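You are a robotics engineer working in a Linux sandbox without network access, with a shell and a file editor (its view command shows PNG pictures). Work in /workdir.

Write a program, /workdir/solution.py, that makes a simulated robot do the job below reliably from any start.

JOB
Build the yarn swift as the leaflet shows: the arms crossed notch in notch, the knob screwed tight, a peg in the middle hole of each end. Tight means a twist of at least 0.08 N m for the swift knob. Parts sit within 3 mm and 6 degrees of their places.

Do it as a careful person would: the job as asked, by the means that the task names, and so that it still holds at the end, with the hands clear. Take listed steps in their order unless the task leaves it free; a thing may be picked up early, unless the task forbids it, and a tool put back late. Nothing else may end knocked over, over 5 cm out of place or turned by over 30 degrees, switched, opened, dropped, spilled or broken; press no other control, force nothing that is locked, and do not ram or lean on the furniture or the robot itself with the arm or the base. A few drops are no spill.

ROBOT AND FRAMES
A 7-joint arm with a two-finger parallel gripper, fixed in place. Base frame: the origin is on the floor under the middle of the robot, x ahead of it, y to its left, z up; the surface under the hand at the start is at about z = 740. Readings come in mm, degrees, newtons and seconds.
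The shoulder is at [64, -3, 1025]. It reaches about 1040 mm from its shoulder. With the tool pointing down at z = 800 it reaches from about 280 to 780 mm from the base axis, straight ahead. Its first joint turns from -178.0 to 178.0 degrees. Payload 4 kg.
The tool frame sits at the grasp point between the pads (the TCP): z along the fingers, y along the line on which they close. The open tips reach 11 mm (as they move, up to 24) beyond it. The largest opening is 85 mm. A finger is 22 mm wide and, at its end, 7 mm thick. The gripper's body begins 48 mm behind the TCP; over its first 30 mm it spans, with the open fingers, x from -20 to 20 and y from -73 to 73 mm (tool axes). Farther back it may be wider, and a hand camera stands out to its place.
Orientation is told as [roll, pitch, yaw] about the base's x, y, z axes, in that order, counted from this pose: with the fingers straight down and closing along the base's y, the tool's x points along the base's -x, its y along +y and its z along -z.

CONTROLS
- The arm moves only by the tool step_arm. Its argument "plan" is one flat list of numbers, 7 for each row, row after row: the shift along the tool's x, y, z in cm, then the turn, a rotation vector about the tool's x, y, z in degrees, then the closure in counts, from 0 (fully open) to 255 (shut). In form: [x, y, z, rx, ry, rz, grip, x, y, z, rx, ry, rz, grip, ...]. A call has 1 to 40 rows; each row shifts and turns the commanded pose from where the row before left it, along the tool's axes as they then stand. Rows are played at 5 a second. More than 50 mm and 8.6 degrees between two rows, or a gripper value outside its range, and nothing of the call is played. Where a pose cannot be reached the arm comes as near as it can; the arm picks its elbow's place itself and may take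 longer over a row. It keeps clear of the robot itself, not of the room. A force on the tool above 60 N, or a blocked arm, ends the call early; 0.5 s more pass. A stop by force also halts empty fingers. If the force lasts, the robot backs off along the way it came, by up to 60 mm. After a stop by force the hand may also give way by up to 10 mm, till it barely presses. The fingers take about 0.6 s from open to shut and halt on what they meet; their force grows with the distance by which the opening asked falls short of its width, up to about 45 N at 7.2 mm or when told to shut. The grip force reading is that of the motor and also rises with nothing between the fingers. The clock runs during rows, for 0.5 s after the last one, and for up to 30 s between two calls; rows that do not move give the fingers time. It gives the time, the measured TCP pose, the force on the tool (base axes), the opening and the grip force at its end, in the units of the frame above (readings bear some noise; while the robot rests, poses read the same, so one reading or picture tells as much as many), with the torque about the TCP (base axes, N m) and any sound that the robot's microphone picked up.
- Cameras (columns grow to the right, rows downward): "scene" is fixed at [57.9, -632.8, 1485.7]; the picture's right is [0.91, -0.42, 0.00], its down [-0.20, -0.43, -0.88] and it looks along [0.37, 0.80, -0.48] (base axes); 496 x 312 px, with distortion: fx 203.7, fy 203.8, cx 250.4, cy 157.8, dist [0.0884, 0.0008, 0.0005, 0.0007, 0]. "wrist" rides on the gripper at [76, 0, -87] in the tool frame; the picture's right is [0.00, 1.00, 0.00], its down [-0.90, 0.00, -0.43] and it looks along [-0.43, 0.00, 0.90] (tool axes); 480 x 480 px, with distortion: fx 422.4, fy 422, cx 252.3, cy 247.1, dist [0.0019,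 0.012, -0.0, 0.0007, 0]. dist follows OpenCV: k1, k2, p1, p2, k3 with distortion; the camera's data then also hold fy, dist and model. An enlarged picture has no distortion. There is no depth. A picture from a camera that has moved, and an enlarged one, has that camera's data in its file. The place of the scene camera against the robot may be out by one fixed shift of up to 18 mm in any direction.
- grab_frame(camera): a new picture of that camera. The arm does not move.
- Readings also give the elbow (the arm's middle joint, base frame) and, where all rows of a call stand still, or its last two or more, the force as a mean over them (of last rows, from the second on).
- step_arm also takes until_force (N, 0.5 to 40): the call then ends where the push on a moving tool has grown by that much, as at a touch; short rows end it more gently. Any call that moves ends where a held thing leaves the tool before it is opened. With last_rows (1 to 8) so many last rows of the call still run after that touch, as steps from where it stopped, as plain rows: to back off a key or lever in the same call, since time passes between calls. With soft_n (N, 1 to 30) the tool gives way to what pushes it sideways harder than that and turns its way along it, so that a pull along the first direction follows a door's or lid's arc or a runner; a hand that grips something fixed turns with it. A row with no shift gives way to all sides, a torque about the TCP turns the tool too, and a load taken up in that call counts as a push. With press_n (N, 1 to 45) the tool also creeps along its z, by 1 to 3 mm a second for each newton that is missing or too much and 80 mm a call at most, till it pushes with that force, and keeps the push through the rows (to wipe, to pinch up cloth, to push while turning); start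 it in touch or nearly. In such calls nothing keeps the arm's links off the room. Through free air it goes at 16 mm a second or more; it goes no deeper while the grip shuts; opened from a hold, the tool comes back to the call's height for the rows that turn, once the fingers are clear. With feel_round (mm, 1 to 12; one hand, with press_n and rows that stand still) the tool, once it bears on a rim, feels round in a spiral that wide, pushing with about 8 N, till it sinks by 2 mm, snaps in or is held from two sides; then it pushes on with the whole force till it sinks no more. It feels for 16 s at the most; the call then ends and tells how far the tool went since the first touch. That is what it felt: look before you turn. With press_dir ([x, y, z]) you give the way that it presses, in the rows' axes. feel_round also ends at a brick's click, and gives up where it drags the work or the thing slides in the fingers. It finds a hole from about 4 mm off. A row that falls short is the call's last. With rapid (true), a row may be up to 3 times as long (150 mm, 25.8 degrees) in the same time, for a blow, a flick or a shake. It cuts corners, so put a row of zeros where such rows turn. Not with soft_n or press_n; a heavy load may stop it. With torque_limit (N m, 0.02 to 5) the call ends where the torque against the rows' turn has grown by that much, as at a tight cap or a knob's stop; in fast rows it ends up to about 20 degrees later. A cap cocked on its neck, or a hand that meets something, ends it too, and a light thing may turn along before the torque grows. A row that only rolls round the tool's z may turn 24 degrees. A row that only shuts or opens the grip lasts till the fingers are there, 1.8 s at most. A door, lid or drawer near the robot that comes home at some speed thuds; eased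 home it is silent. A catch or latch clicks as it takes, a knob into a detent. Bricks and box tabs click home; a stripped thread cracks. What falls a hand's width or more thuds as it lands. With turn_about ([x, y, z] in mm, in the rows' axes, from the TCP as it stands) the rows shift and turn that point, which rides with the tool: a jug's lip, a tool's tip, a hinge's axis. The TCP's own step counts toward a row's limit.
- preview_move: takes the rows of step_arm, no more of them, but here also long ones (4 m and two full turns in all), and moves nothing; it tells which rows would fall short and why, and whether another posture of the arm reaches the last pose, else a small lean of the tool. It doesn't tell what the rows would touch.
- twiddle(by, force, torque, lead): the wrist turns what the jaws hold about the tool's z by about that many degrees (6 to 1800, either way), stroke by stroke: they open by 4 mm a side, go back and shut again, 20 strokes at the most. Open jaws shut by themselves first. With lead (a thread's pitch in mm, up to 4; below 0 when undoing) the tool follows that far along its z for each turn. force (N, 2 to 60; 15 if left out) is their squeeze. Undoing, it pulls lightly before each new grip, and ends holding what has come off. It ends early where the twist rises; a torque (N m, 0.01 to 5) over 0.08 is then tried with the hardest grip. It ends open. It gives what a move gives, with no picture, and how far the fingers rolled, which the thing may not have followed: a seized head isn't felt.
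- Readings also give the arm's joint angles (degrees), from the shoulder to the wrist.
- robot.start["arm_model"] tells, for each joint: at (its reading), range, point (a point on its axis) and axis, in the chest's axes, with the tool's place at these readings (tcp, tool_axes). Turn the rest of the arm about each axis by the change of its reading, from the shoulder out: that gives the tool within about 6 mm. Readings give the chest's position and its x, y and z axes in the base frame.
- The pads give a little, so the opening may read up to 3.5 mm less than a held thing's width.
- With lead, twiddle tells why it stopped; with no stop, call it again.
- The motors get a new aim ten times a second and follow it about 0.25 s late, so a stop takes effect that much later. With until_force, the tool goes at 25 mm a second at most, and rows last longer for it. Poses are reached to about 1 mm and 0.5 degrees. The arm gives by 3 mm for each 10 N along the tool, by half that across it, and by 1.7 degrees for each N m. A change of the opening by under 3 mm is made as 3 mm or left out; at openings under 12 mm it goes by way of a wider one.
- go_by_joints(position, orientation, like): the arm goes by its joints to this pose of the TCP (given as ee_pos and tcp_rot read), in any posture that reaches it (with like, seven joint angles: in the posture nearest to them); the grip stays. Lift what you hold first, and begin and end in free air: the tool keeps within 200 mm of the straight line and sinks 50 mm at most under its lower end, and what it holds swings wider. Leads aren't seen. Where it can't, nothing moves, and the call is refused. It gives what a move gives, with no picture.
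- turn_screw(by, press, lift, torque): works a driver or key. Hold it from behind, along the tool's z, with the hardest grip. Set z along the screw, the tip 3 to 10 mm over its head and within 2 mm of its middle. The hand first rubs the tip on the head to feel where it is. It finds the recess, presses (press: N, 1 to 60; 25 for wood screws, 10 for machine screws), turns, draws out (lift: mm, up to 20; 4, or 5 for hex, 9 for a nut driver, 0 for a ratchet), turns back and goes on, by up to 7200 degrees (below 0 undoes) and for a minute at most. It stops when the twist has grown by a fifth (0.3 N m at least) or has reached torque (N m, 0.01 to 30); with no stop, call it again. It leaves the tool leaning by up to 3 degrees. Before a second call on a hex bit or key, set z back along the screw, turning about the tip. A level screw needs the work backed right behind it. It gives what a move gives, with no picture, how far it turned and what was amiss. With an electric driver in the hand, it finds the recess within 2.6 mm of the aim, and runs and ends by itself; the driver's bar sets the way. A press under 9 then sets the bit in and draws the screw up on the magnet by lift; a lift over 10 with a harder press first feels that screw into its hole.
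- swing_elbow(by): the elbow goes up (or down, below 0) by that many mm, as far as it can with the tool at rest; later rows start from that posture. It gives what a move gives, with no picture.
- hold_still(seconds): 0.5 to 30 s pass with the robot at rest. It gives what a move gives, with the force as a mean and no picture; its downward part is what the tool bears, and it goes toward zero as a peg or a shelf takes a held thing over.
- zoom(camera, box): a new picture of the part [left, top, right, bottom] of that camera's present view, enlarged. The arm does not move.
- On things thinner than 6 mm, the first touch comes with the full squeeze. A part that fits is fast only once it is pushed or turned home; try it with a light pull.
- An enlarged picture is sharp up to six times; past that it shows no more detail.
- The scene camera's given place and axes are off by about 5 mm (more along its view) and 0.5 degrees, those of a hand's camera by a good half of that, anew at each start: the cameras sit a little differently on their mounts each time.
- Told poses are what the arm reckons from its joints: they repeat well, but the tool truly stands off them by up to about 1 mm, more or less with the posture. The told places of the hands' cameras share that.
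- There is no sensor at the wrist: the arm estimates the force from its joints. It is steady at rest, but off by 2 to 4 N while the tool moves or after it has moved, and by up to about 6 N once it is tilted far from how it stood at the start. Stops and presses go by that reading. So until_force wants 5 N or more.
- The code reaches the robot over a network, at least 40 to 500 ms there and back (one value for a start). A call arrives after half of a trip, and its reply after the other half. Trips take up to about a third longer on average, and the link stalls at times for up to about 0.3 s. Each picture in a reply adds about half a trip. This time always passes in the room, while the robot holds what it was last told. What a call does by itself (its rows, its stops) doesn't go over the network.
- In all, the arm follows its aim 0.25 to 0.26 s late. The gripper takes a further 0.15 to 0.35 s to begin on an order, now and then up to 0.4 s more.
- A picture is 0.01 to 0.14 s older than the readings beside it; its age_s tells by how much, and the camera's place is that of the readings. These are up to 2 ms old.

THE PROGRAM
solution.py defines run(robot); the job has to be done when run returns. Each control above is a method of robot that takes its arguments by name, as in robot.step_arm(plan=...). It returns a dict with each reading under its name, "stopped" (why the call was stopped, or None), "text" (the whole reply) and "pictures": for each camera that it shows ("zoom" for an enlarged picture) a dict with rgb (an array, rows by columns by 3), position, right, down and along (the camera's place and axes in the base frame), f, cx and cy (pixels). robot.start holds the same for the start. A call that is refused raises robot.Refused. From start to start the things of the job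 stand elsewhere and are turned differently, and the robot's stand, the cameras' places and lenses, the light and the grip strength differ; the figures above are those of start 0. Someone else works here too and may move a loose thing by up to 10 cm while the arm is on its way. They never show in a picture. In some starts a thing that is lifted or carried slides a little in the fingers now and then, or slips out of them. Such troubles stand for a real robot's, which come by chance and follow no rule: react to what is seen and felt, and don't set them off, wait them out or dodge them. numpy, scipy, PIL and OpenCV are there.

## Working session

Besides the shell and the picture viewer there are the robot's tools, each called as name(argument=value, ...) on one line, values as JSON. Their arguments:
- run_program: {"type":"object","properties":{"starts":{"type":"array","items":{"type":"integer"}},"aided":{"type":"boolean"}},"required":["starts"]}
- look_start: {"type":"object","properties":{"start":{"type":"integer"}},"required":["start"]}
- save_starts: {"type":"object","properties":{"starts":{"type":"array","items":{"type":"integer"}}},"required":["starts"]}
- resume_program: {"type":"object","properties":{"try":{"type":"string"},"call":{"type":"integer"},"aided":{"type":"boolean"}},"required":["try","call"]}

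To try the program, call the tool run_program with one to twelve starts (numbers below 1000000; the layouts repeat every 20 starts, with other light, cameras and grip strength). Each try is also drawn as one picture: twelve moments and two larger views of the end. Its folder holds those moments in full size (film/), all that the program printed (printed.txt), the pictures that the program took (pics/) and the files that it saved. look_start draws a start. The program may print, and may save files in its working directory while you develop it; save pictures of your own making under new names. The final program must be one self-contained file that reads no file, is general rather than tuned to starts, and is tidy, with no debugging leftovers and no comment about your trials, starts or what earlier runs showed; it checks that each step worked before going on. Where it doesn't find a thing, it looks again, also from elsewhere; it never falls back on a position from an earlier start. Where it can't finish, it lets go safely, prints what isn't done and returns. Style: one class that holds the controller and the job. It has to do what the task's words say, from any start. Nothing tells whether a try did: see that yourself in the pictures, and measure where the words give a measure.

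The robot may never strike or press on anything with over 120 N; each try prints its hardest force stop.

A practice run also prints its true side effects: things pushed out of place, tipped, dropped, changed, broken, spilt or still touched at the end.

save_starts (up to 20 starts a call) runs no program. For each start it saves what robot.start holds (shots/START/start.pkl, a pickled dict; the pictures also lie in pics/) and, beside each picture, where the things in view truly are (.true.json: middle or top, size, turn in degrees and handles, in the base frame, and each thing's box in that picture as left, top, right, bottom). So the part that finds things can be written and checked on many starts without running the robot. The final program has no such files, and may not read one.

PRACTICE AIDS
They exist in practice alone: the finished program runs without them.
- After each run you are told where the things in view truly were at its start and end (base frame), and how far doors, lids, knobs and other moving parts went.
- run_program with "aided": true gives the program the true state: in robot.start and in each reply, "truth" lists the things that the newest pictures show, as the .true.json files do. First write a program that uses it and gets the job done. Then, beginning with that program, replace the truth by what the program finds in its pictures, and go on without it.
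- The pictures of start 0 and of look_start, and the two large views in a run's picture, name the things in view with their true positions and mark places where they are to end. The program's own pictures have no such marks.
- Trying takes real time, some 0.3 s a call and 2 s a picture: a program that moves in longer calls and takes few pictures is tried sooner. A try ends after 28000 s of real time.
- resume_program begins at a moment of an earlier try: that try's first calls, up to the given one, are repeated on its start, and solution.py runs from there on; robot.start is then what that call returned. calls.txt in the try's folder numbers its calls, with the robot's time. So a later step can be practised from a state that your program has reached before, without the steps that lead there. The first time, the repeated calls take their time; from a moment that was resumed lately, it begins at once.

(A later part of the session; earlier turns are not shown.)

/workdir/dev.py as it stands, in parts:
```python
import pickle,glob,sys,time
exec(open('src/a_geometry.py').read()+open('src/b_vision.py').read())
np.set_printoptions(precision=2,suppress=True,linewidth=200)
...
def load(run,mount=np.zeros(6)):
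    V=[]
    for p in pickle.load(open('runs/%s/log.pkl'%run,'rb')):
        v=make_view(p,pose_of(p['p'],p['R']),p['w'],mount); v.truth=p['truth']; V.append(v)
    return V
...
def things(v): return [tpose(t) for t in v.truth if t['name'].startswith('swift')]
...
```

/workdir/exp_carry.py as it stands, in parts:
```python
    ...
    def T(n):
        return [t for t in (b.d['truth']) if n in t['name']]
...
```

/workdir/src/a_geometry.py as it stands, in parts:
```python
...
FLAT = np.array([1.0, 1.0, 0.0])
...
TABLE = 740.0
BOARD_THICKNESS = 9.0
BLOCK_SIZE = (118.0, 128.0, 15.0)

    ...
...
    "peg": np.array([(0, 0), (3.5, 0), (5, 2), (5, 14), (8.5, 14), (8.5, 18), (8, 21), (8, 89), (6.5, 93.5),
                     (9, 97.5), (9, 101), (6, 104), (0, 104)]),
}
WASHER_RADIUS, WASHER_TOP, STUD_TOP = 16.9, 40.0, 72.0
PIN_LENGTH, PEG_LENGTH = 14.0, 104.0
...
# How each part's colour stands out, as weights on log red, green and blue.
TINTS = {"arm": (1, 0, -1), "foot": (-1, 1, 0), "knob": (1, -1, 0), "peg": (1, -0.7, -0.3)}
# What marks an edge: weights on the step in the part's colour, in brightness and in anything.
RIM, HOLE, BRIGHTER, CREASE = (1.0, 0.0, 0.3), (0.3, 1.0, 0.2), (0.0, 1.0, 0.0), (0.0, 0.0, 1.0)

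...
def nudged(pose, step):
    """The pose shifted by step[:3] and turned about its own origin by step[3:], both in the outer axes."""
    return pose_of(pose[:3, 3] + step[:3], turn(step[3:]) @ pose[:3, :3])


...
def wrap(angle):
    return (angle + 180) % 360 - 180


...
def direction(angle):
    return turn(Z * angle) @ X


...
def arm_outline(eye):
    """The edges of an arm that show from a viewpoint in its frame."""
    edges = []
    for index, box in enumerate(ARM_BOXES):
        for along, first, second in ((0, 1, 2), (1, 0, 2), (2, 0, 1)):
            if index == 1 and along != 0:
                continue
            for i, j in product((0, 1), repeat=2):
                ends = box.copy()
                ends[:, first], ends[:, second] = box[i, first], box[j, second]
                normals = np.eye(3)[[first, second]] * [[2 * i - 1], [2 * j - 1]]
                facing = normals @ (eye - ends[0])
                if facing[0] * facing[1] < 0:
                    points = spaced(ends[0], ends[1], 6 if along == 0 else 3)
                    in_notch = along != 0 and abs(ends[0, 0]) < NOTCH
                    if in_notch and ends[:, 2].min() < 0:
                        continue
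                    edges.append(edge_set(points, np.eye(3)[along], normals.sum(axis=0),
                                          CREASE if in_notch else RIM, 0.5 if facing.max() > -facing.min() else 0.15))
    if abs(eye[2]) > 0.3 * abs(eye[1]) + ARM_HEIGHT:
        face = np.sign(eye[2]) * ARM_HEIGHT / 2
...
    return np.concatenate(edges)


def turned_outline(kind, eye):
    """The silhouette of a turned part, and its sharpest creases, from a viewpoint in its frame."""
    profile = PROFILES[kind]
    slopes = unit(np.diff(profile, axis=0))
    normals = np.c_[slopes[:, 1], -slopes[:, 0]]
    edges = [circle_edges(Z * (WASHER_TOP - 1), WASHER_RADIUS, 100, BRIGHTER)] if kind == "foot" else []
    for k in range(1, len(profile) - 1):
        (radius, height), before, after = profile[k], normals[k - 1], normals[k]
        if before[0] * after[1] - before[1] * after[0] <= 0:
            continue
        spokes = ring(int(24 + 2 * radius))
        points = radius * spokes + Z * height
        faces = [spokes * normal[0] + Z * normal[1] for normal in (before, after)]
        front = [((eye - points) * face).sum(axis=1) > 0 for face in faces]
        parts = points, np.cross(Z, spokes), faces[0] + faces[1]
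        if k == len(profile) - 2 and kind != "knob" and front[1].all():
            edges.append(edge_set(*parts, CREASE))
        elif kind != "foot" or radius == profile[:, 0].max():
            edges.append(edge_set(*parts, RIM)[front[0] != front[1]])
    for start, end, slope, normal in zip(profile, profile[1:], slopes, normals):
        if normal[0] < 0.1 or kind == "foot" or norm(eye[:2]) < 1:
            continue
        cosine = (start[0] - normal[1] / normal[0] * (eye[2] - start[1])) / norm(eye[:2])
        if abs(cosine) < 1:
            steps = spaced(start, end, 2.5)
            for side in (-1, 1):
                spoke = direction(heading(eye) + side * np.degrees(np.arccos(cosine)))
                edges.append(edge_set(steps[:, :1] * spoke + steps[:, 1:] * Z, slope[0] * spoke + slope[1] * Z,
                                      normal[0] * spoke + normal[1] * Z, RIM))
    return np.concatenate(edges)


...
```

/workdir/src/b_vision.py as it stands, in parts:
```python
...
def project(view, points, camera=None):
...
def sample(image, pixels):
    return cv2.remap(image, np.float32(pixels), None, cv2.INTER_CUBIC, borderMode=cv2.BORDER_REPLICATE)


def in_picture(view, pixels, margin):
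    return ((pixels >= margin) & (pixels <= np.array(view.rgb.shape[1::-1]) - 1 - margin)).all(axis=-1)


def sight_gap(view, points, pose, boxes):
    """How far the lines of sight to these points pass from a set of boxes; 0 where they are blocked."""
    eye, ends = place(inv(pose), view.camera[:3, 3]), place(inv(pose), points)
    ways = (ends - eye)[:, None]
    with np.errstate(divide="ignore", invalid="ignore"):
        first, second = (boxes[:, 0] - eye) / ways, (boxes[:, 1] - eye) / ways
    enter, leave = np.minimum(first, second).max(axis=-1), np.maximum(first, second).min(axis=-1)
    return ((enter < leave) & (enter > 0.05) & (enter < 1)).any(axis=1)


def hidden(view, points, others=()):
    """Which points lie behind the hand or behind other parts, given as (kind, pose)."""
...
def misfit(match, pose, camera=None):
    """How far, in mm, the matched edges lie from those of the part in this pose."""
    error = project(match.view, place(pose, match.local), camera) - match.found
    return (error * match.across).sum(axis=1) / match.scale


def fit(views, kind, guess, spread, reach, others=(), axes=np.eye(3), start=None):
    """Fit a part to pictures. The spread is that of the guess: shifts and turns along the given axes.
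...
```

View /workdir/v/t1.png

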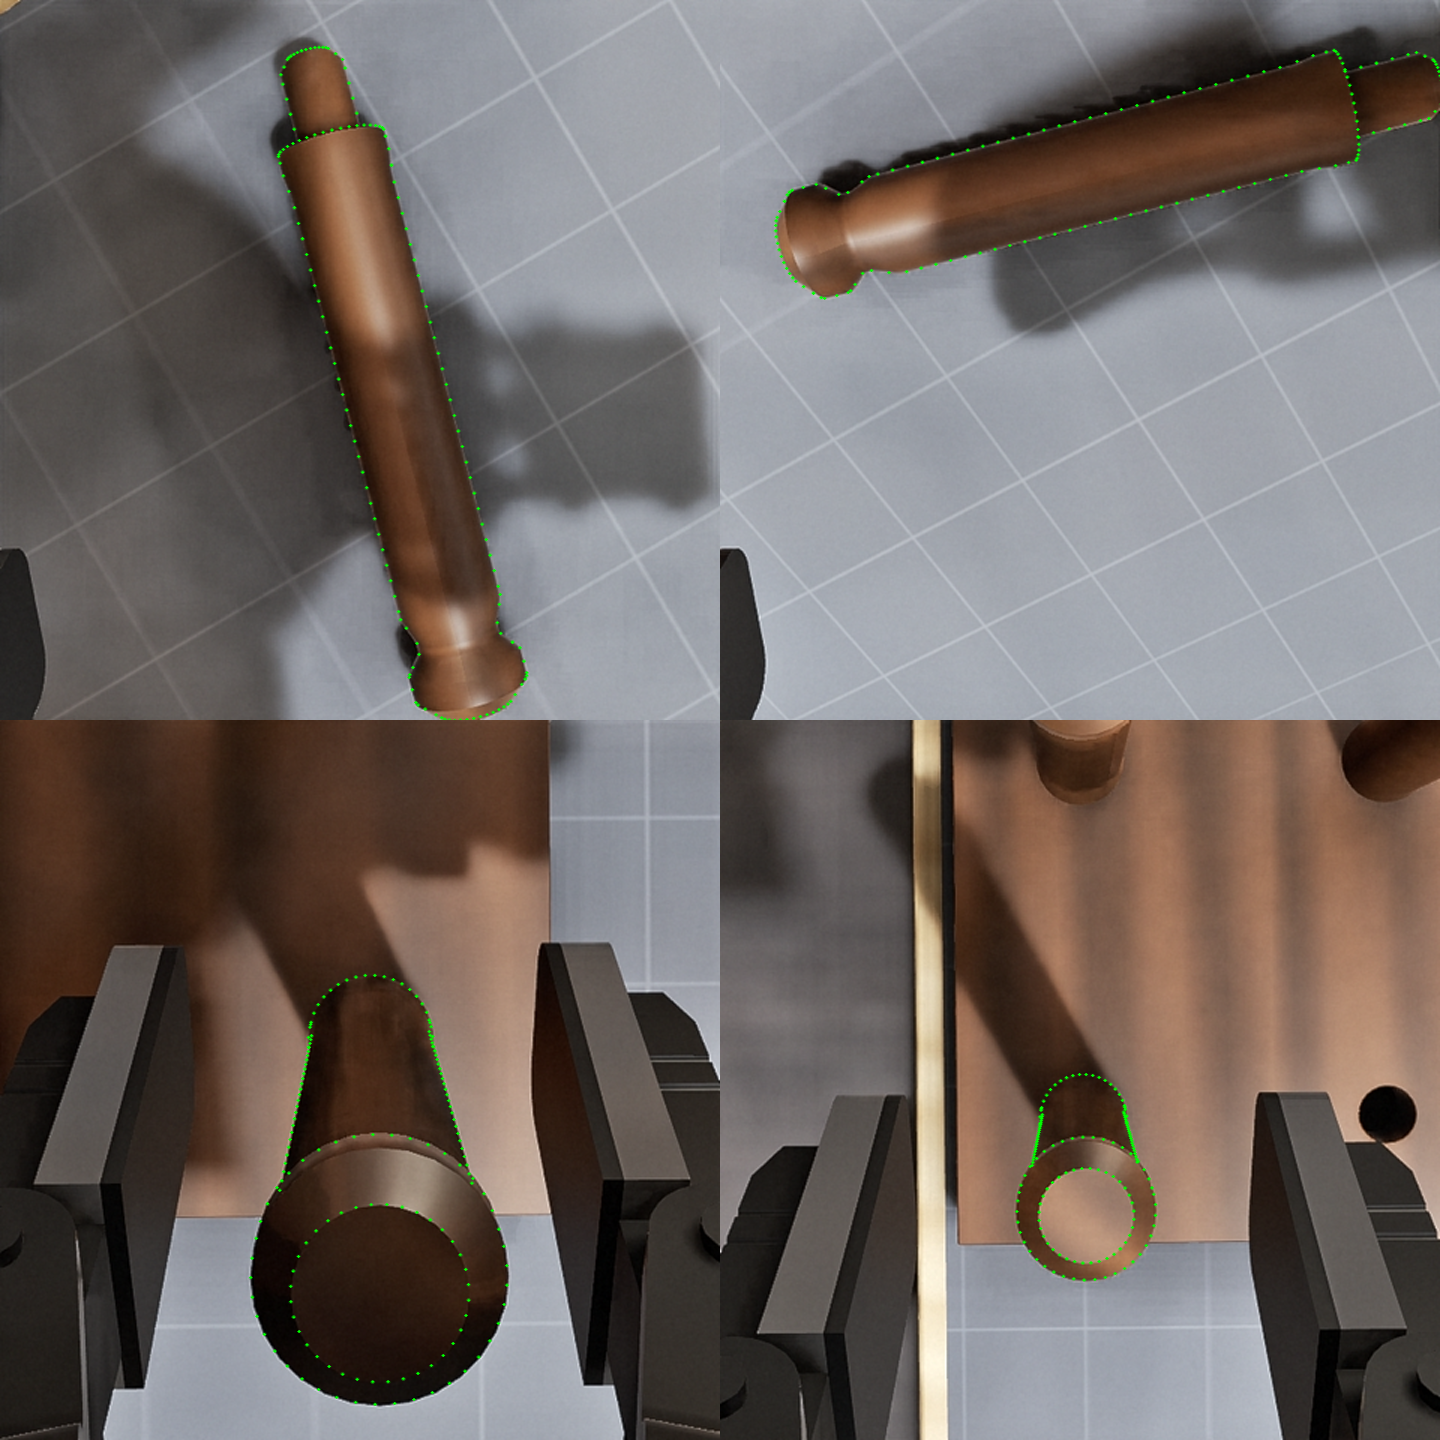

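```bash
cd /workdir; python - <<'EOF'
s=open('src/a_geometry.py').read()
s=s.replace("(8, 89), (6.5, 93.5)","(8, 88), (6, 94)")
s=s.replace("WASHER_RADIUS, WASHER_TOP, STUD_TOP = 16.9","WASHER_RADIUS, WASHER_TOP, STUD_TOP = 16.3").replace("Z * (WASHER_TOP - 1)","Z * (WASHER_TOP - 0.5)")
s=s.replace('''TINTS = {"arm": (1, 0, -1), "foot": (-1, 1, 0), "knob": (1, -1, 0), "peg": (1, -0.7, -0.3)}''','''TINTS = {"arm": (1, 0, -1), "foot": (-1, 1, 0), "knob": (0.5, -1, 0.5), "peg": (1, -0.8, -0.2)}''')
s=s.replace("RIM, HOLE, BRIGHTER, CREASE = (1.0, 0.0, 0.3), (0.3, 1.0, 0.2), (0.0, 1.0, 0.0), (0.0, 0.0, 1.0)","""RIMS = {"arm": (1, 0, 0.3), "foot": (1, 0, 0.3), "knob": (1, 0, 0.5), "peg": (0.5, 0, 0.7)}
HOLE, BRIGHTER, CREASE = (0.3, 1, 0.2), (0, 1, 0), (0, 0, 1)""")
s=s.replace("CREASE if in_notch else RIM,","CREASE if in_notch else RIMS[\"arm\"],").replace("*parts, RIM)","*parts, RIMS[kind])").replace("normal[1] * Z, RIM)","normal[1] * Z, RIMS[kind])")
s=s.replace("BLOCK_SIZE = (118.0, 128.0, 15.0)","BLOCK_MARGIN, BLOCK_HEIGHT = 25.0, 15.0")
open('src/a_geometry.py','w').write(s)
s=open('src/b_vision.py').read()
s=s.replace('''def sight_gap(view, points, pose, boxes):
    """How far the lines of sight to these points pass from a set of boxes; 0 where they are blocked."""''','''def behind_boxes(view, points, pose, boxes):
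    """Which lines of sight to these points pass through one of the boxes."""''').replace("sight_gap","behind_boxes")
s+='''

def best_fit(views, kind, guesses, spread, reach, others=()):
    return max((fit(views, kind, guess, spread, reach, others) for guess in guesses), key=lambda found: found.score)


def calibrate(sightings, mount, floor):
    """The camera's mount error and the height of the board, from level parts seen in several turns of the hand.

    Each sighting is (number of the part, its pose, matched edges).
    """
    numbers = sorted({number for number, _, _ in sightings})
    poses = {number: pose for number, pose, _ in sightings}

    def errors(values):
        moved = {number: nudged(poses[number], [x, y, values[6], 0, 0, spin])
                 for number, (x, y, spin) in zip(numbers, values[7:].reshape(-1, 3))}
        misfits = [misfit(match, moved[number], match.view.tool @ nudged(match.view.told, values[:6]))
                   * np.sqrt(match.weight) * match.clarity for number, _, match in sightings]
        return np.concatenate(misfits)

    def residuals(values):
        soft = 0.3 * np.arcsinh(errors(values) / 0.3)
        level = floor + values[6] - TABLE - BOARD_THICKNESS
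        return np.r_[soft, values[:3] / 3, values[3:6] / 0.4, level / 1.0, values[7:] / 30]

    values = least_squares(residuals, np.r_[mount, np.zeros(1 + 3 * len(numbers))], max_nfev=20).x
    return values[:6], floor + values[6]


# ---------------------------------------------------------------- searching whole pictures

def overhead(view, centre, size, step, angle=0.0, others=()):
    """The picture as a map of the level plane through centre: log colours, where they are seen, and the places."""
    ticks = np.arange(-size / 2, size / 2, step)
    grid = centre + ticks[None, :, None] * direction(angle) + ticks[:, None, None] * direction(angle + 90)
    pixels = project(view, grid)
    coarse = grid[::4, ::4]
    covered = hidden(view, coarse.reshape(-1, 3), others).reshape(coarse.shape[:2])
    covered = cv2.resize(cv2.dilate(np.uint8(covered), np.ones((3, 3))), grid.shape[:2], interpolation=cv2.INTER_NEAREST)
    colours = np.log(np.maximum(sample(cv2.GaussianBlur(view.rgb, (0, 0), 0.7), pixels), 0) + 15)
    return colours, np.float32(in_picture(view, pixels, 2) & (covered == 0)), grid


def local_mean(field, seen, mask):
    """The mean of the seen part of a field under a mask, at each place; nan where too little is seen."""
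    kernel = np.float32(mask / mask.sum())
    share = cv2.filter2D(seen, -1, kernel, borderType=cv2.BORDER_CONSTANT)
    total = cv2.filter2D(np.float32(field * seen), -1, kernel, borderType=cv2.BORDER_CONSTANT)
    return np.where(share > 0.6, total / np.maximum(share, 0.6), np.nan)


def peaks(scores, least, count, apart):
    """The highest places of a map, at least so many cells apart, as indices."""
    scores, found = np.nan_to_num(scores, nan=-1.0), []
    while len(found) < count and scores.max() >= least:
        row, column = np.unravel_index(scores.argmax(), scores.shape)
        found.append((row, column))
        scores[max(0, row - apart):row + apart + 1, max(0, column - apart):column + apart + 1] = -1
    return found


def gaze_point(view, height):
    origin, along = view.camera[:3, 3], view.camera[:3, 2]
    return origin + along * (height - origin[2]) / along[2]


def field_of(view, height):
    """The middle and width of what a picture shows of a level plane."""
    centre = gaze_point(view, height)
    return centre, 1.5 * norm(centre - view.camera[:3, 3])


def find_blobs(view, kind, height, radius, least, others=()):
    """Middles of round patches of a part's colour."""
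    step = radius / 10
    colours, seen, grid = overhead(view, *field_of(view, height), step, others=others)
    field = colours @ TINTS[kind]
    ranges = np.hypot(*np.mgrid[-16:17, -16:17])
    scores = local_mean(field, seen, ranges < 9) - local_mean(field, seen, (ranges > 12) & (ranges < 16))
    return [grid[peak] for peak in peaks(scores, least, 3, 20)]


def find_bars(view, kind, height, length, width, least, others=()):
    """Middles and headings of straight bars of a part's colour, the clearest first."""
    step = width / 8
    colours, seen, grid = overhead(view, *field_of(view, height), step, others=others)
    layers = np.float32(np.dstack([np.clip(colours @ TINTS[kind] - np.median((colours @ TINTS[kind])[seen > 0]),
                                           -0.1, 0.5) * seen, seen]))
    cells, size = round(length / step), len(grid)
    found = []
    for angle in np.arange(0, 180, np.degrees(0.5 * width / length)):
        warp = cv2.getRotationMatrix2D((size / 2, size / 2), angle, 1)
        turned = cv2.warpAffine(layers, warp, (size, size))

        def mean(long, wide, down=0, right=0):
            sums = np.roll(cv2.blur(turned, (long, wide), borderType=cv2.BORDER_CONSTANT), (down, right), (0, 1))
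            return np.where(sums[..., 1] > 0.5, sums[..., 0] / np.maximum(sums[..., 1], 0.5), np.nan)

        ends = np.fmax(mean(5, 7, right=cells // 2 + 4), mean(5, 7, right=-cells // 2 - 4))
        scores = mean(cells, 7) - np.maximum(mean(cells, 3, 7), mean(cells, 3, -7)) - 0.15 * np.nan_to_num(ends)
        for row, column in peaks(scores, least, 5, 8):
            x, y = cv2.invertAffineTransform(warp) @ [column, row, 1]
            found.append((scores[row, column], grid[0, 0] + step * np.array([x, y, 0]), angle))
    bars = []
    for _, middle, angle in sorted(found, key=lambda bar: -bar[0]):
        if all(abs((middle - other) @ direction(way + 90)) > width or abs((middle - other) @ direction(way)) > length
               or abs(wrap(2 * (angle - way))) > 40 for other, way in bars):
            bars.append((middle, angle))
    return bars[:4]


def find_heads(views, centre, size):
    """Places where the round heads of standing pegs show in all the views; centre is at the height of their tops."""
    step = 0.6
    rows, columns = np.mgrid[-20:21, -20:21] * step
    doubled = 2 * np.arctan2(rows, columns)
    scores = []
    for view, (radius, depth) in product(views, ((6, 0), (9, 4))):
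        colours, seen, grid = overhead(view, centre - Z * depth, size, step)
        gx, gy = (cv2.Sobel(cv2.GaussianBlur(colours, (0, 0), 1), -1, *order, scale=1 / 8) for order in ((1, 0), (0, 1)))
        limit = seen / ((gx * gx + gy * gy).sum(axis=2) + 0.03 ** 2)
        band = np.exp(-((np.hypot(rows, columns) - radius) / 0.8) ** 2)
        scores.append(sum(cv2.filter2D(np.float32(field.sum(axis=2) * limit), -1, band * wave / band.sum())
                          for field, wave in ((gx * gx - gy * gy, np.cos(doubled)), (2 * gx * gy, np.sin(doubled)))))
    return [grid[peak] * FLAT + Z * centre[2] for peak in peaks(np.mean(scores, axis=0), 0.15, 6, 30)]
'''
open('src/b_vision.py','w').write(s)
EOF
cat > t_det.py <<'EOF'
exec(open('dev.py').read())
LEVEL=[5,5,.01,.001,.001,3]
for s in (1,2,3,4,5,6,7,11,14,15,17,18):
    V=load('013_start%d'%s); t0=time.time(); T={}
    for v in V:
        for k,P in things(v): T.setdefault(k,[]); T[k]+=[P] if all(norm(P[:3,3]-Q[:3,3])>5 for Q in T[k]) else []
    near=lambda k,p:min((p-P[:3,3] for P in T[k]),key=lambda d:norm(d[:2]))[:2].round(1).tolist()
    f=find_blobs(V[0],'foot',760,65,.1); kn=find_blobs(V[0],'knob',765,15,.2); b=find_bars(V[0],'arm',765,400,26,.1); t1=time.time()-t0
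    print(s,'foot',[near('foot',p) for p in f],'knob',[near('knob',p) for p in kn],'arms',[(near('arm',p),round(a)) for p,a in b],'%.1fs'%t1)
    c=np.mean([P[:3,3] for P in T['peg']],0); c[2]=854
    h=find_heads(V[4:5],c,200); h2=find_heads(V[4:6],c,200); bl=find_blobs(V[4],'peg',764,60,.1)
    print('   heads',[near('peg',p) for p in h],[round(norm(near('peg',p))) for p in h2],'block',[(p-c)[:2].round() for p in bl],'lying',len(find_bars(V[0],'peg',757,90,16,.12)))
EOF
python t_det.py
```

```text
1 foot [[2.6, 7.3], [-140.4, 91.8]] knob [[0.9, 3.5], [-102.6, 233.0]] arms [([3.4, 4.9], 136), ([35.3, -23.2], 136), ([-134.2, 179.6], 125)] 0.4s
   heads [[1.5, 1.5], [1.3, 2.3], [1.1, 1.9], [-34.1, 4.7], [0.9, 2.1], [6.1, 48.5]] [2, 1, 2, 2, 40, 37] block [array([5., 4.])] lying 4
2 foot [[-5.9, 8.6], [-142.4, 93.1]] knob [[-0.6, 5.3]] arms [([1.3, 6.2], 136), ([-32.1, 40.4], 136), ([-138.1, 183.6], 125)] 0.3s
   heads [[1.1, 2.5], [0.9, 2.1], [47.9, 6.1], [0.3, 3.3], [0.7, 2.9], [-35.9, 5.3]] [5, 4, 4, 3, 36, 16] block [array([-2.,  6.])] lying 0
3 foot [[-4.7, 5.5], [-141.2, 90.0]] knob [[-0.9, -0.2], [-116.4, 148.3]] arms [([-3.2, 4.5], 134), ([-43.6, 48.1], 134), ([-143.0, 191.0], 123)] 0.4s
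   heads [[-0.9, -0.2], [0.5, 0.6], [0.1, -0.6], [-0.3, 0.2], [5.5, 45.6], [5.1, -42.4]] [1, 1, 1, 0, 46, 43] block [array([-2.,  3.])] lying 0
4 foot [[-4.2, 2.2], [-140.7, 93.2]] knob [[-2.5, 2.5], [-184.0, 80.5]] arms [([1.7, 3.1], 134), ([-38.6, 46.7], 134), ([-147.9, 202.4], 123), ([176.1, -134.7], 147)] 0.3s
   heads [[1.8, 0.1], [1.2, 0.7], [1.0, 0.3], [-33.8, 2.7], [0.4, 0.9], [5.8, 46.5]] [2, 1, 1, 1, 57, 33] block [array([4., 4.])] lying 0
5 foot [[-6.6, 0.1], [-143.1, 84.6], [-117.1, 240.6]] knob [[-4.3, -1.6]] arms [([-2.9, 2.3], 134), ([-41.0, 44.6], 134), ([-144.9, 191.1], 123)] 0.3s
   heads [[-2.0, -1.5], [-1.0, -0.9], [-1.2, -2.3], [-36.0, 1.7], [-1.2, -1.9], [4.2, 44.3]] [2, 1, 3, 36, 2, 44] block [array([2., 4.])] lying 0
6 foot [[2.1, 7.1], [-140.9, 85.1]] knob [[2.3, -2.6], [-93.7, 234.4]] arms [([1.9, 0.1], 136), ([53.6, -51.7], 136), ([-134.8, 172.3], 125)] 0.4s
   heads [[1.5, -2.8], [0.3, -2.6], [1.9, -1.8], [1.7, -0.6], [-34.1, 1.2], [5.5, 46.2]] [3, 3, 2, 2, 57, 34] block [array([4., 5.])] lying 3
7 foot [[-11.7, 2.0], [-148.2, 93.0]] knob [[-7.4, 6.8], [-131.9, 224.3]] arms [([-0.2, 2.9], 134), ([8.0, 2.3], 138), ([219.5, -42.0], 155), ([-144.5, 194.0], 123)] 0.3s
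   heads [[-1.5, 2.1], [-0.9, 1.5], [-1.9, 0.1], [-3.5, 1.1], [-37.1, 3.5], [44.9, 3.1]] [2, 1, 1, 3, 39, 38] block [array([-1.,  5.])] lying 4
11 foot [[0.6, 7.3], [-135.9, 91.8]] knob [[-133.6, 227.1]] arms [([8.4, -1.8], 136), ([-37.9, 48.5], 134), ([-129.8, 176.2], 125)] 0.3s
   heads [[4.6, -2.7], [3.8, -0.9], [6.6, -1.3], [4.8, 0.1], [-30.6, 2.3], [10.2, 47.9]] [4, 6, 6, 4, 31, 53] block [array([5., 5.])] lying 0
14 foot [[-18.5, -7.5]] knob [] arms [([-3.9, 9.2], 134), ([18.6, -8.8], 142), ([-143.2, 198.1], 121)] 0.3s
   heads [[0.8, 0.3], [-1.2, -1.7], [-0.8, 1.5], [-1.8, 0.5], [3.4, -39.9], [3.0, 43.7]] [1, 2, 1, 1, 40, 54] block [array([-0.,  3.])] lying 0
15 foot [[-12.8, -0.5], [-149.3, 84.0]] knob [] arms [([2.1, 2.6], 134), ([-40.7, 44.0], 134), ([-136.6, 185.0], 123)] 0.3s
   heads [[-1.4, -3.5], [0.0, -3.3], [-0.6, -2.1], [-0.4, -2.3], [4.2, 42.9], [7.0, -43.7]] [4, 3, 3, 2, 39, 24] block [array([-1.,  4.])] lying 0
17 foot [[-4.9, -1.0], [-141.4, 90.0]] knob [] arms [([5.7, -0.2], 134), ([-36.9, 45.7], 134), ([-128.9, 180.9], 123)] 0.3s
   heads [[3.6, -1.1], [2.8, -0.9], [3.0, -0.5], [2.8, -1.5], [-32.0, 0.9], [8.2, 45.3]] [2, 3, 2, 2, 38, 32] block [array([5., 3.])] lying 0
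18 foot [[-11.5, 0.5], [-148.0, 91.5]] knob [] arms [([-4.6, 1.4], 134), ([-40.5, 43.2], 136), ([-143.5, 185.2], 123), ([-121.0, 83.4], 149)] 0.3s
   heads [[-0.5, -1.8], [-1.5, -2.0], [-0.7, -1.2], [-0.3, -1.6], [4.3, 45.6], [5.1, -41.8]] [2, 2, 1, 2, 46, 42] block [array([-0., -1.])] lying 0
```

```bash
cd /workdir && ls && cat src/a_geometry.py
```

```text
base.py
dev.py
ea.py
es.sh
exp_carry.py
exp_drop.py
exp_rel.py
exp_rock.py
g1.py
g2.py
last.sh
mo.py
model.py
mont.py
pics
prof.py
runs
shots
solution.py
src
start0
t_det.py
v
vis0.py
"""Build the yarn swift: lower arm, upper arm, knob, then a peg in each middle hole.

Lengths are in mm and angles in degrees. A pose is a 4 x 4 matrix. Parts are found by fitting the outlines of
their models to the pictures of the wrist camera, which is first calibrated on the parts themselves.
"""
from itertools import product
from types import SimpleNamespace

import cv2
import numpy as np
from numpy.linalg import inv, norm
from scipy.ndimage import gaussian_filter1d
from scipy.optimize import least_squares
from scipy.spatial.transform import Rotation

X, Y, Z = np.eye(3)
FLAT = np.array([1.0, 1.0, 0.0])

# The bench.
TABLE = 740.0
BOARD_THICKNESS = 9.0
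BLOCK_MARGIN, BLOCK_HEIGHT = 25.0, 15.0

# An arm: origin in its middle, x along it, the notch towards +z. Boxes are (low corner, high corner).
ARM_LENGTH, ARM_WIDTH, ARM_HEIGHT, NOTCH = 400.0, 26.0, 18.0, 27.0
ARM_BOXES = np.array([[[-200, -13, -9], [-NOTCH / 2, 13, 9]],
                      [[-NOTCH / 2, -13, -9], [NOTCH / 2, 13, 0]],
                      [[NOTCH / 2, -13, -9], [200, 13, 9]]])
OPEN_HOLES, MIDDLE_HOLE = (-185.0, -115.0, 115.0, 185.0), 150.0
HOLE_RADIUS, BORE_RADIUS = 5.4, 4.5

# Turned parts: (radius, height) from the bottom of the axis to its top.
PROFILES = {
    "foot": np.array([(0, 0), (65, 0), (65, 10), (26, 22), (17, 36), (16, 40), (4, 40), (3.2, 72), (0, 72)]),
    "knob": np.array([(0, 0), (13, 0), (14.8, 1.8), (14.8, 18), (14, 21), (11, 24), (5, 26), (0, 26)]),
    "peg": np.array([(0, 0), (3.5, 0), (5, 2), (5, 14), (8.5, 14), (8.5, 18), (8, 21), (8, 88), (6, 94),
                     (9, 97.5), (9, 101), (6, 104), (0, 104)]),
}
WASHER_RADIUS, WASHER_TOP, STUD_TOP = 16.3, 40.0, 72.0
PIN_LENGTH, PEG_LENGTH = 14.0, 104.0
KNOB_HEIGHT, KNOB_SEAT, THREAD_PITCH = 26.0, 60.0, 1.25

# How each part's colour stands out, as weights on log red, green and blue.
TINTS = {"arm": (1, 0, -1), "foot": (-1, 1, 0), "knob": (0.5, -1, 0.5), "peg": (1, -0.8, -0.2)}
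# What marks an edge: weights on the step in the part's colour, in brightness and in anything.
RIMS = {"arm": (1, 0, 0.3), "foot": (1, 0, 0.3), "knob": (1, 0, 0.5), "peg": (0.5, 0, 0.7)}
HOLE, BRIGHTER, CREASE = (0.3, 1, 0.2), (0, 1, 0), (0, 0, 1)


# ---------------------------------------------------------------- poses

def unit(vectors):
    return vectors / np.maximum(norm(vectors, axis=-1, keepdims=True), 1e-9)


def turn(rotation_vector):
    return Rotation.from_rotvec(rotation_vector, degrees=True).as_matrix()


def turn_of(axes):
    return Rotation.from_matrix(axes).as_rotvec(degrees=True)


def pose_of(position=(0, 0, 0), axes=np.eye(3)):
    pose = np.eye(4)
    pose[:3, :3], pose[:3, 3] = axes, position
    return pose


def place(pose, points):
    return np.asarray(points, float) @ pose[:3, :3].T + pose[:3, 3]


def shifted(pose, shift):
    return pose_of(pose[:3, 3] + shift, pose[:3, :3])


def nudged(pose, step):
    """The pose shifted by step[:3] and turned about its own origin by step[3:], both in the outer axes."""
    return pose_of(pose[:3, 3] + step[:3], turn(step[3:]) @ pose[:3, :3])


def difference(pose, reference):
    """The step that nudges the reference onto the pose."""
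    return np.r_[pose[:3, 3] - reference[:3, 3], turn_of(pose[:3, :3] @ reference[:3, :3].T)]


def wrap(angle):
    return (angle + 180) % 360 - 180


def heading(vector):
    return np.degrees(np.arctan2(vector[1], vector[0]))


def direction(angle):
    return turn(Z * angle) @ X


def angle_between(a, b):
    return np.degrees(np.arctan2(norm(np.cross(a, b)), a @ b))


def swing(a, b):
    """The least turn that takes direction a to direction b."""
    return turn(unit(np.cross(a, b) + 1e-8 * X) * angle_between(a, b))


def tool_axes(yaw, lean=0.0, roll=0.0):
    """Tool axes; a positive lean swings the fingers towards the camera's side."""
    return Rotation.from_euler("ZXY", [yaw, roll, lean], degrees=True).as_matrix() @ np.diag([-1, 1, -1])


def tool_angles(axes):
    yaw, roll, lean = Rotation.from_matrix(axes @ np.diag([-1, 1, -1])).as_euler("ZXY", degrees=True)
    return np.array([yaw, lean, roll])


# ---------------------------------------------------------------- solids

def fingertip_reach(opening):
    """How far the tips stand beyond the TCP; the fingers swing on 57 mm links."""
    return 24 - 57 + np.sqrt(57 ** 2 - (opening / 2 - 5) ** 2)


def hand_boxes(opening):
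    """Fingers, links, body and camera in the tool frame."""
    half, tip = opening / 2, fingertip_reach(opening)
    finger = np.array([[[-11, half, tip - 38], [11, half + 8, tip]],
                       [[-8, half + 6, tip - 55], [8, half + 15, tip - 13]],
                       [[-14, half + 3, tip - 58], [14, half + 24, tip - 34]],
                       [[-20, half / 2 + 12, -80], [20, half / 2 + 52, tip - 50]]])
    other = np.sort(finger * [1, -1, 1], axis=1)
    body = [[[-20, -45, -80], [20, 45, -48]], [[-42, -48, -310], [42, 48, -78]]]
    camera = [[[40, -35, -130], [102, 35, -86]]]
    return np.concatenate([finger, other, body, camera])


def box_corners(boxes):
    return np.array([corner for box in boxes for corner in product(*box.T)], float)


def box_distance(boxes, points):
    """Signed distance of points from a set of boxes."""
    out = np.abs(points[..., None, :] - boxes.mean(axis=1)) - np.ptp(boxes, axis=1) / 2
    return (norm(np.maximum(out, 0), axis=-1) + np.minimum(out.max(axis=-1), 0)).min(axis=-1)


def distance(kind, points):
    """Signed distance, roughly, of points in a part's frame from that part."""
    if kind == "arm":
        return box_distance(ARM_BOXES, points)
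    radii, heights = PROFILES[kind][1:-1].T
    sideways = norm(points[..., :2], axis=-1) - np.interp(points[..., 2], heights, radii)
    return np.maximum(sideways, np.abs(points[..., 2] - heights[-1] / 2) - heights[-1] / 2)


def spaced(start, end, step):
    """Evenly spaced points between two points, the ends left out."""
    count = max(1, round(norm(np.subtract(end, start)) / step))
    return start + (np.arange(count)[:, None] + 0.5) / count * np.subtract(end, start)


def ring(count):
    angles = 2 * np.pi * (np.arange(count) + 0.5) / count
    return np.c_[np.cos(angles), np.sin(angles), np.zeros(count)]


def box_points(boxes, step):
    return np.array([point for low, high in boxes for point in product(
        *[np.linspace(a, b, 2 + int((b - a) / step)) for a, b in zip(low, high)])])


def surface(kind):
    """Points that cover a part, in its frame."""
    if kind == "arm":
        return box_points(ARM_BOXES, 8)
    profile = PROFILES[kind]
    steps = np.concatenate([profile[1:-1]] + [spaced(a, b, 7) for a, b in zip(profile, profile[1:])])
    return np.concatenate([ring(8 + int(radius)) * radius + Z * height for radius, height in steps])


SURFACES = {kind: surface(kind) for kind in TINTS}


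# ---------------------------------------------------------------- outlines

def edge_set(points, tangents, outwards, mark, weight=1.0):
    """Rows of point, tangent, outward direction, edge mark and weight."""
    columns = np.broadcast_arrays(points, tangents, outwards, np.array(mark))
    return np.c_[np.hstack(columns), np.full(len(points), weight)]


def circle_edges(centre, radius, count, mark, outward=1):
    spokes = ring(count)
    return edge_set(centre + radius * spokes, np.cross(Z, spokes), outward * spokes, mark)


def arm_outline(eye):
    """The edges of an arm that show from a viewpoint in its frame."""
    edges = []
    for index, box in enumerate(ARM_BOXES):
        for along, first, second in ((0, 1, 2), (1, 0, 2), (2, 0, 1)):
            if index == 1 and along != 0:
                continue
            for i, j in product((0, 1), repeat=2):
                ends = box.copy()
                ends[:, first], ends[:, second] = box[i, first], box[j, second]
                normals = np.eye(3)[[first, second]] * [[2 * i - 1], [2 * j - 1]]
                facing = normals @ (eye - ends[0])
                if facing[0] * facing[1] < 0:
                    points = spaced(ends[0], ends[1], 6 if along == 0 else 3)
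                    in_notch = along != 0 and abs(ends[0, 0]) < NOTCH
                    if in_notch and ends[:, 2].min() < 0:
                        continue
                    edges.append(edge_set(points, np.eye(3)[along], normals.sum(axis=0),
                                          CREASE if in_notch else RIMS["arm"], 0.5 if facing.max() > -facing.min() else 0.15))
    if abs(eye[2]) > 0.3 * abs(eye[1]) + ARM_HEIGHT:
        face = np.sign(eye[2]) * ARM_HEIGHT / 2
        edges += [circle_edges(np.array([s, 0, face]), HOLE_RADIUS, 24, HOLE, -1) for s in OPEN_HOLES]
        edges.append(circle_edges(Z * min(face, 0), BORE_RADIUS, 24, HOLE, -1))
    return np.concatenate(edges)


def turned_outline(kind, eye):
    """The silhouette of a turned part, and its sharpest creases, from a viewpoint in its frame."""
    profile = PROFILES[kind]
    slopes = unit(np.diff(profile, axis=0))
    normals = np.c_[slopes[:, 1], -slopes[:, 0]]
    edges = [circle_edges(Z * (WASHER_TOP - 0.5), WASHER_RADIUS, 100, BRIGHTER)] if kind == "foot" else []
    for k in range(1, len(profile) - 1):
        (radius, height), before, after = profile[k], normals[k - 1], normals[k]
        if before[0] * after[1] - before[1] * after[0] <= 0:
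            continue
        spokes = ring(int(24 + 2 * radius))
        points = radius * spokes + Z * height
        faces = [spokes * normal[0] + Z * normal[1] for normal in (before, after)]
        front = [((eye - points) * face).sum(axis=1) > 0 for face in faces]
        parts = points, np.cross(Z, spokes), faces[0] + faces[1]
        if k == len(profile) - 2 and kind != "knob" and front[1].all():
            edges.append(edge_set(*parts, CREASE))
        elif kind != "foot" or radius == profile[:, 0].max():
            edges.append(edge_set(*parts, RIMS[kind])[front[0] != front[1]])
    for start, end, slope, normal in zip(profile, profile[1:], slopes, normals):
        if normal[0] < 0.1 or kind == "foot" or norm(eye[:2]) < 1:
            continue
        cosine = (start[0] - normal[1] / normal[0] * (eye[2] - start[1])) / norm(eye[:2])
        if abs(cosine) < 1:
            steps = spaced(start, end, 2.5)
            for side in (-1, 1):
                spoke = direction(heading(eye) + side * np.degrees(np.arccos(cosine)))
                edges.append(edge_set(steps[:, :1] * spoke + steps[:, 1:] * Z, slope[0] * spoke + slope[1] * Z,
                                      normal[0] * spoke + normal[1] * Z, RIMS[kind]))
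    return np.concatenate(edges)


def outline(kind, eye):
    """Edges as rows of edge_set, without those that the part itself hides."""
    edges = arm_outline(eye) if kind == "arm" else turned_outline(kind, eye)
    rays = edges[:, None, :3] + unit(eye - edges[:, None, :3]) * np.geomspace(2, 100, 20)[:, None]
    return edges[distance(kind, rays).min(axis=1) > -0.2]
```

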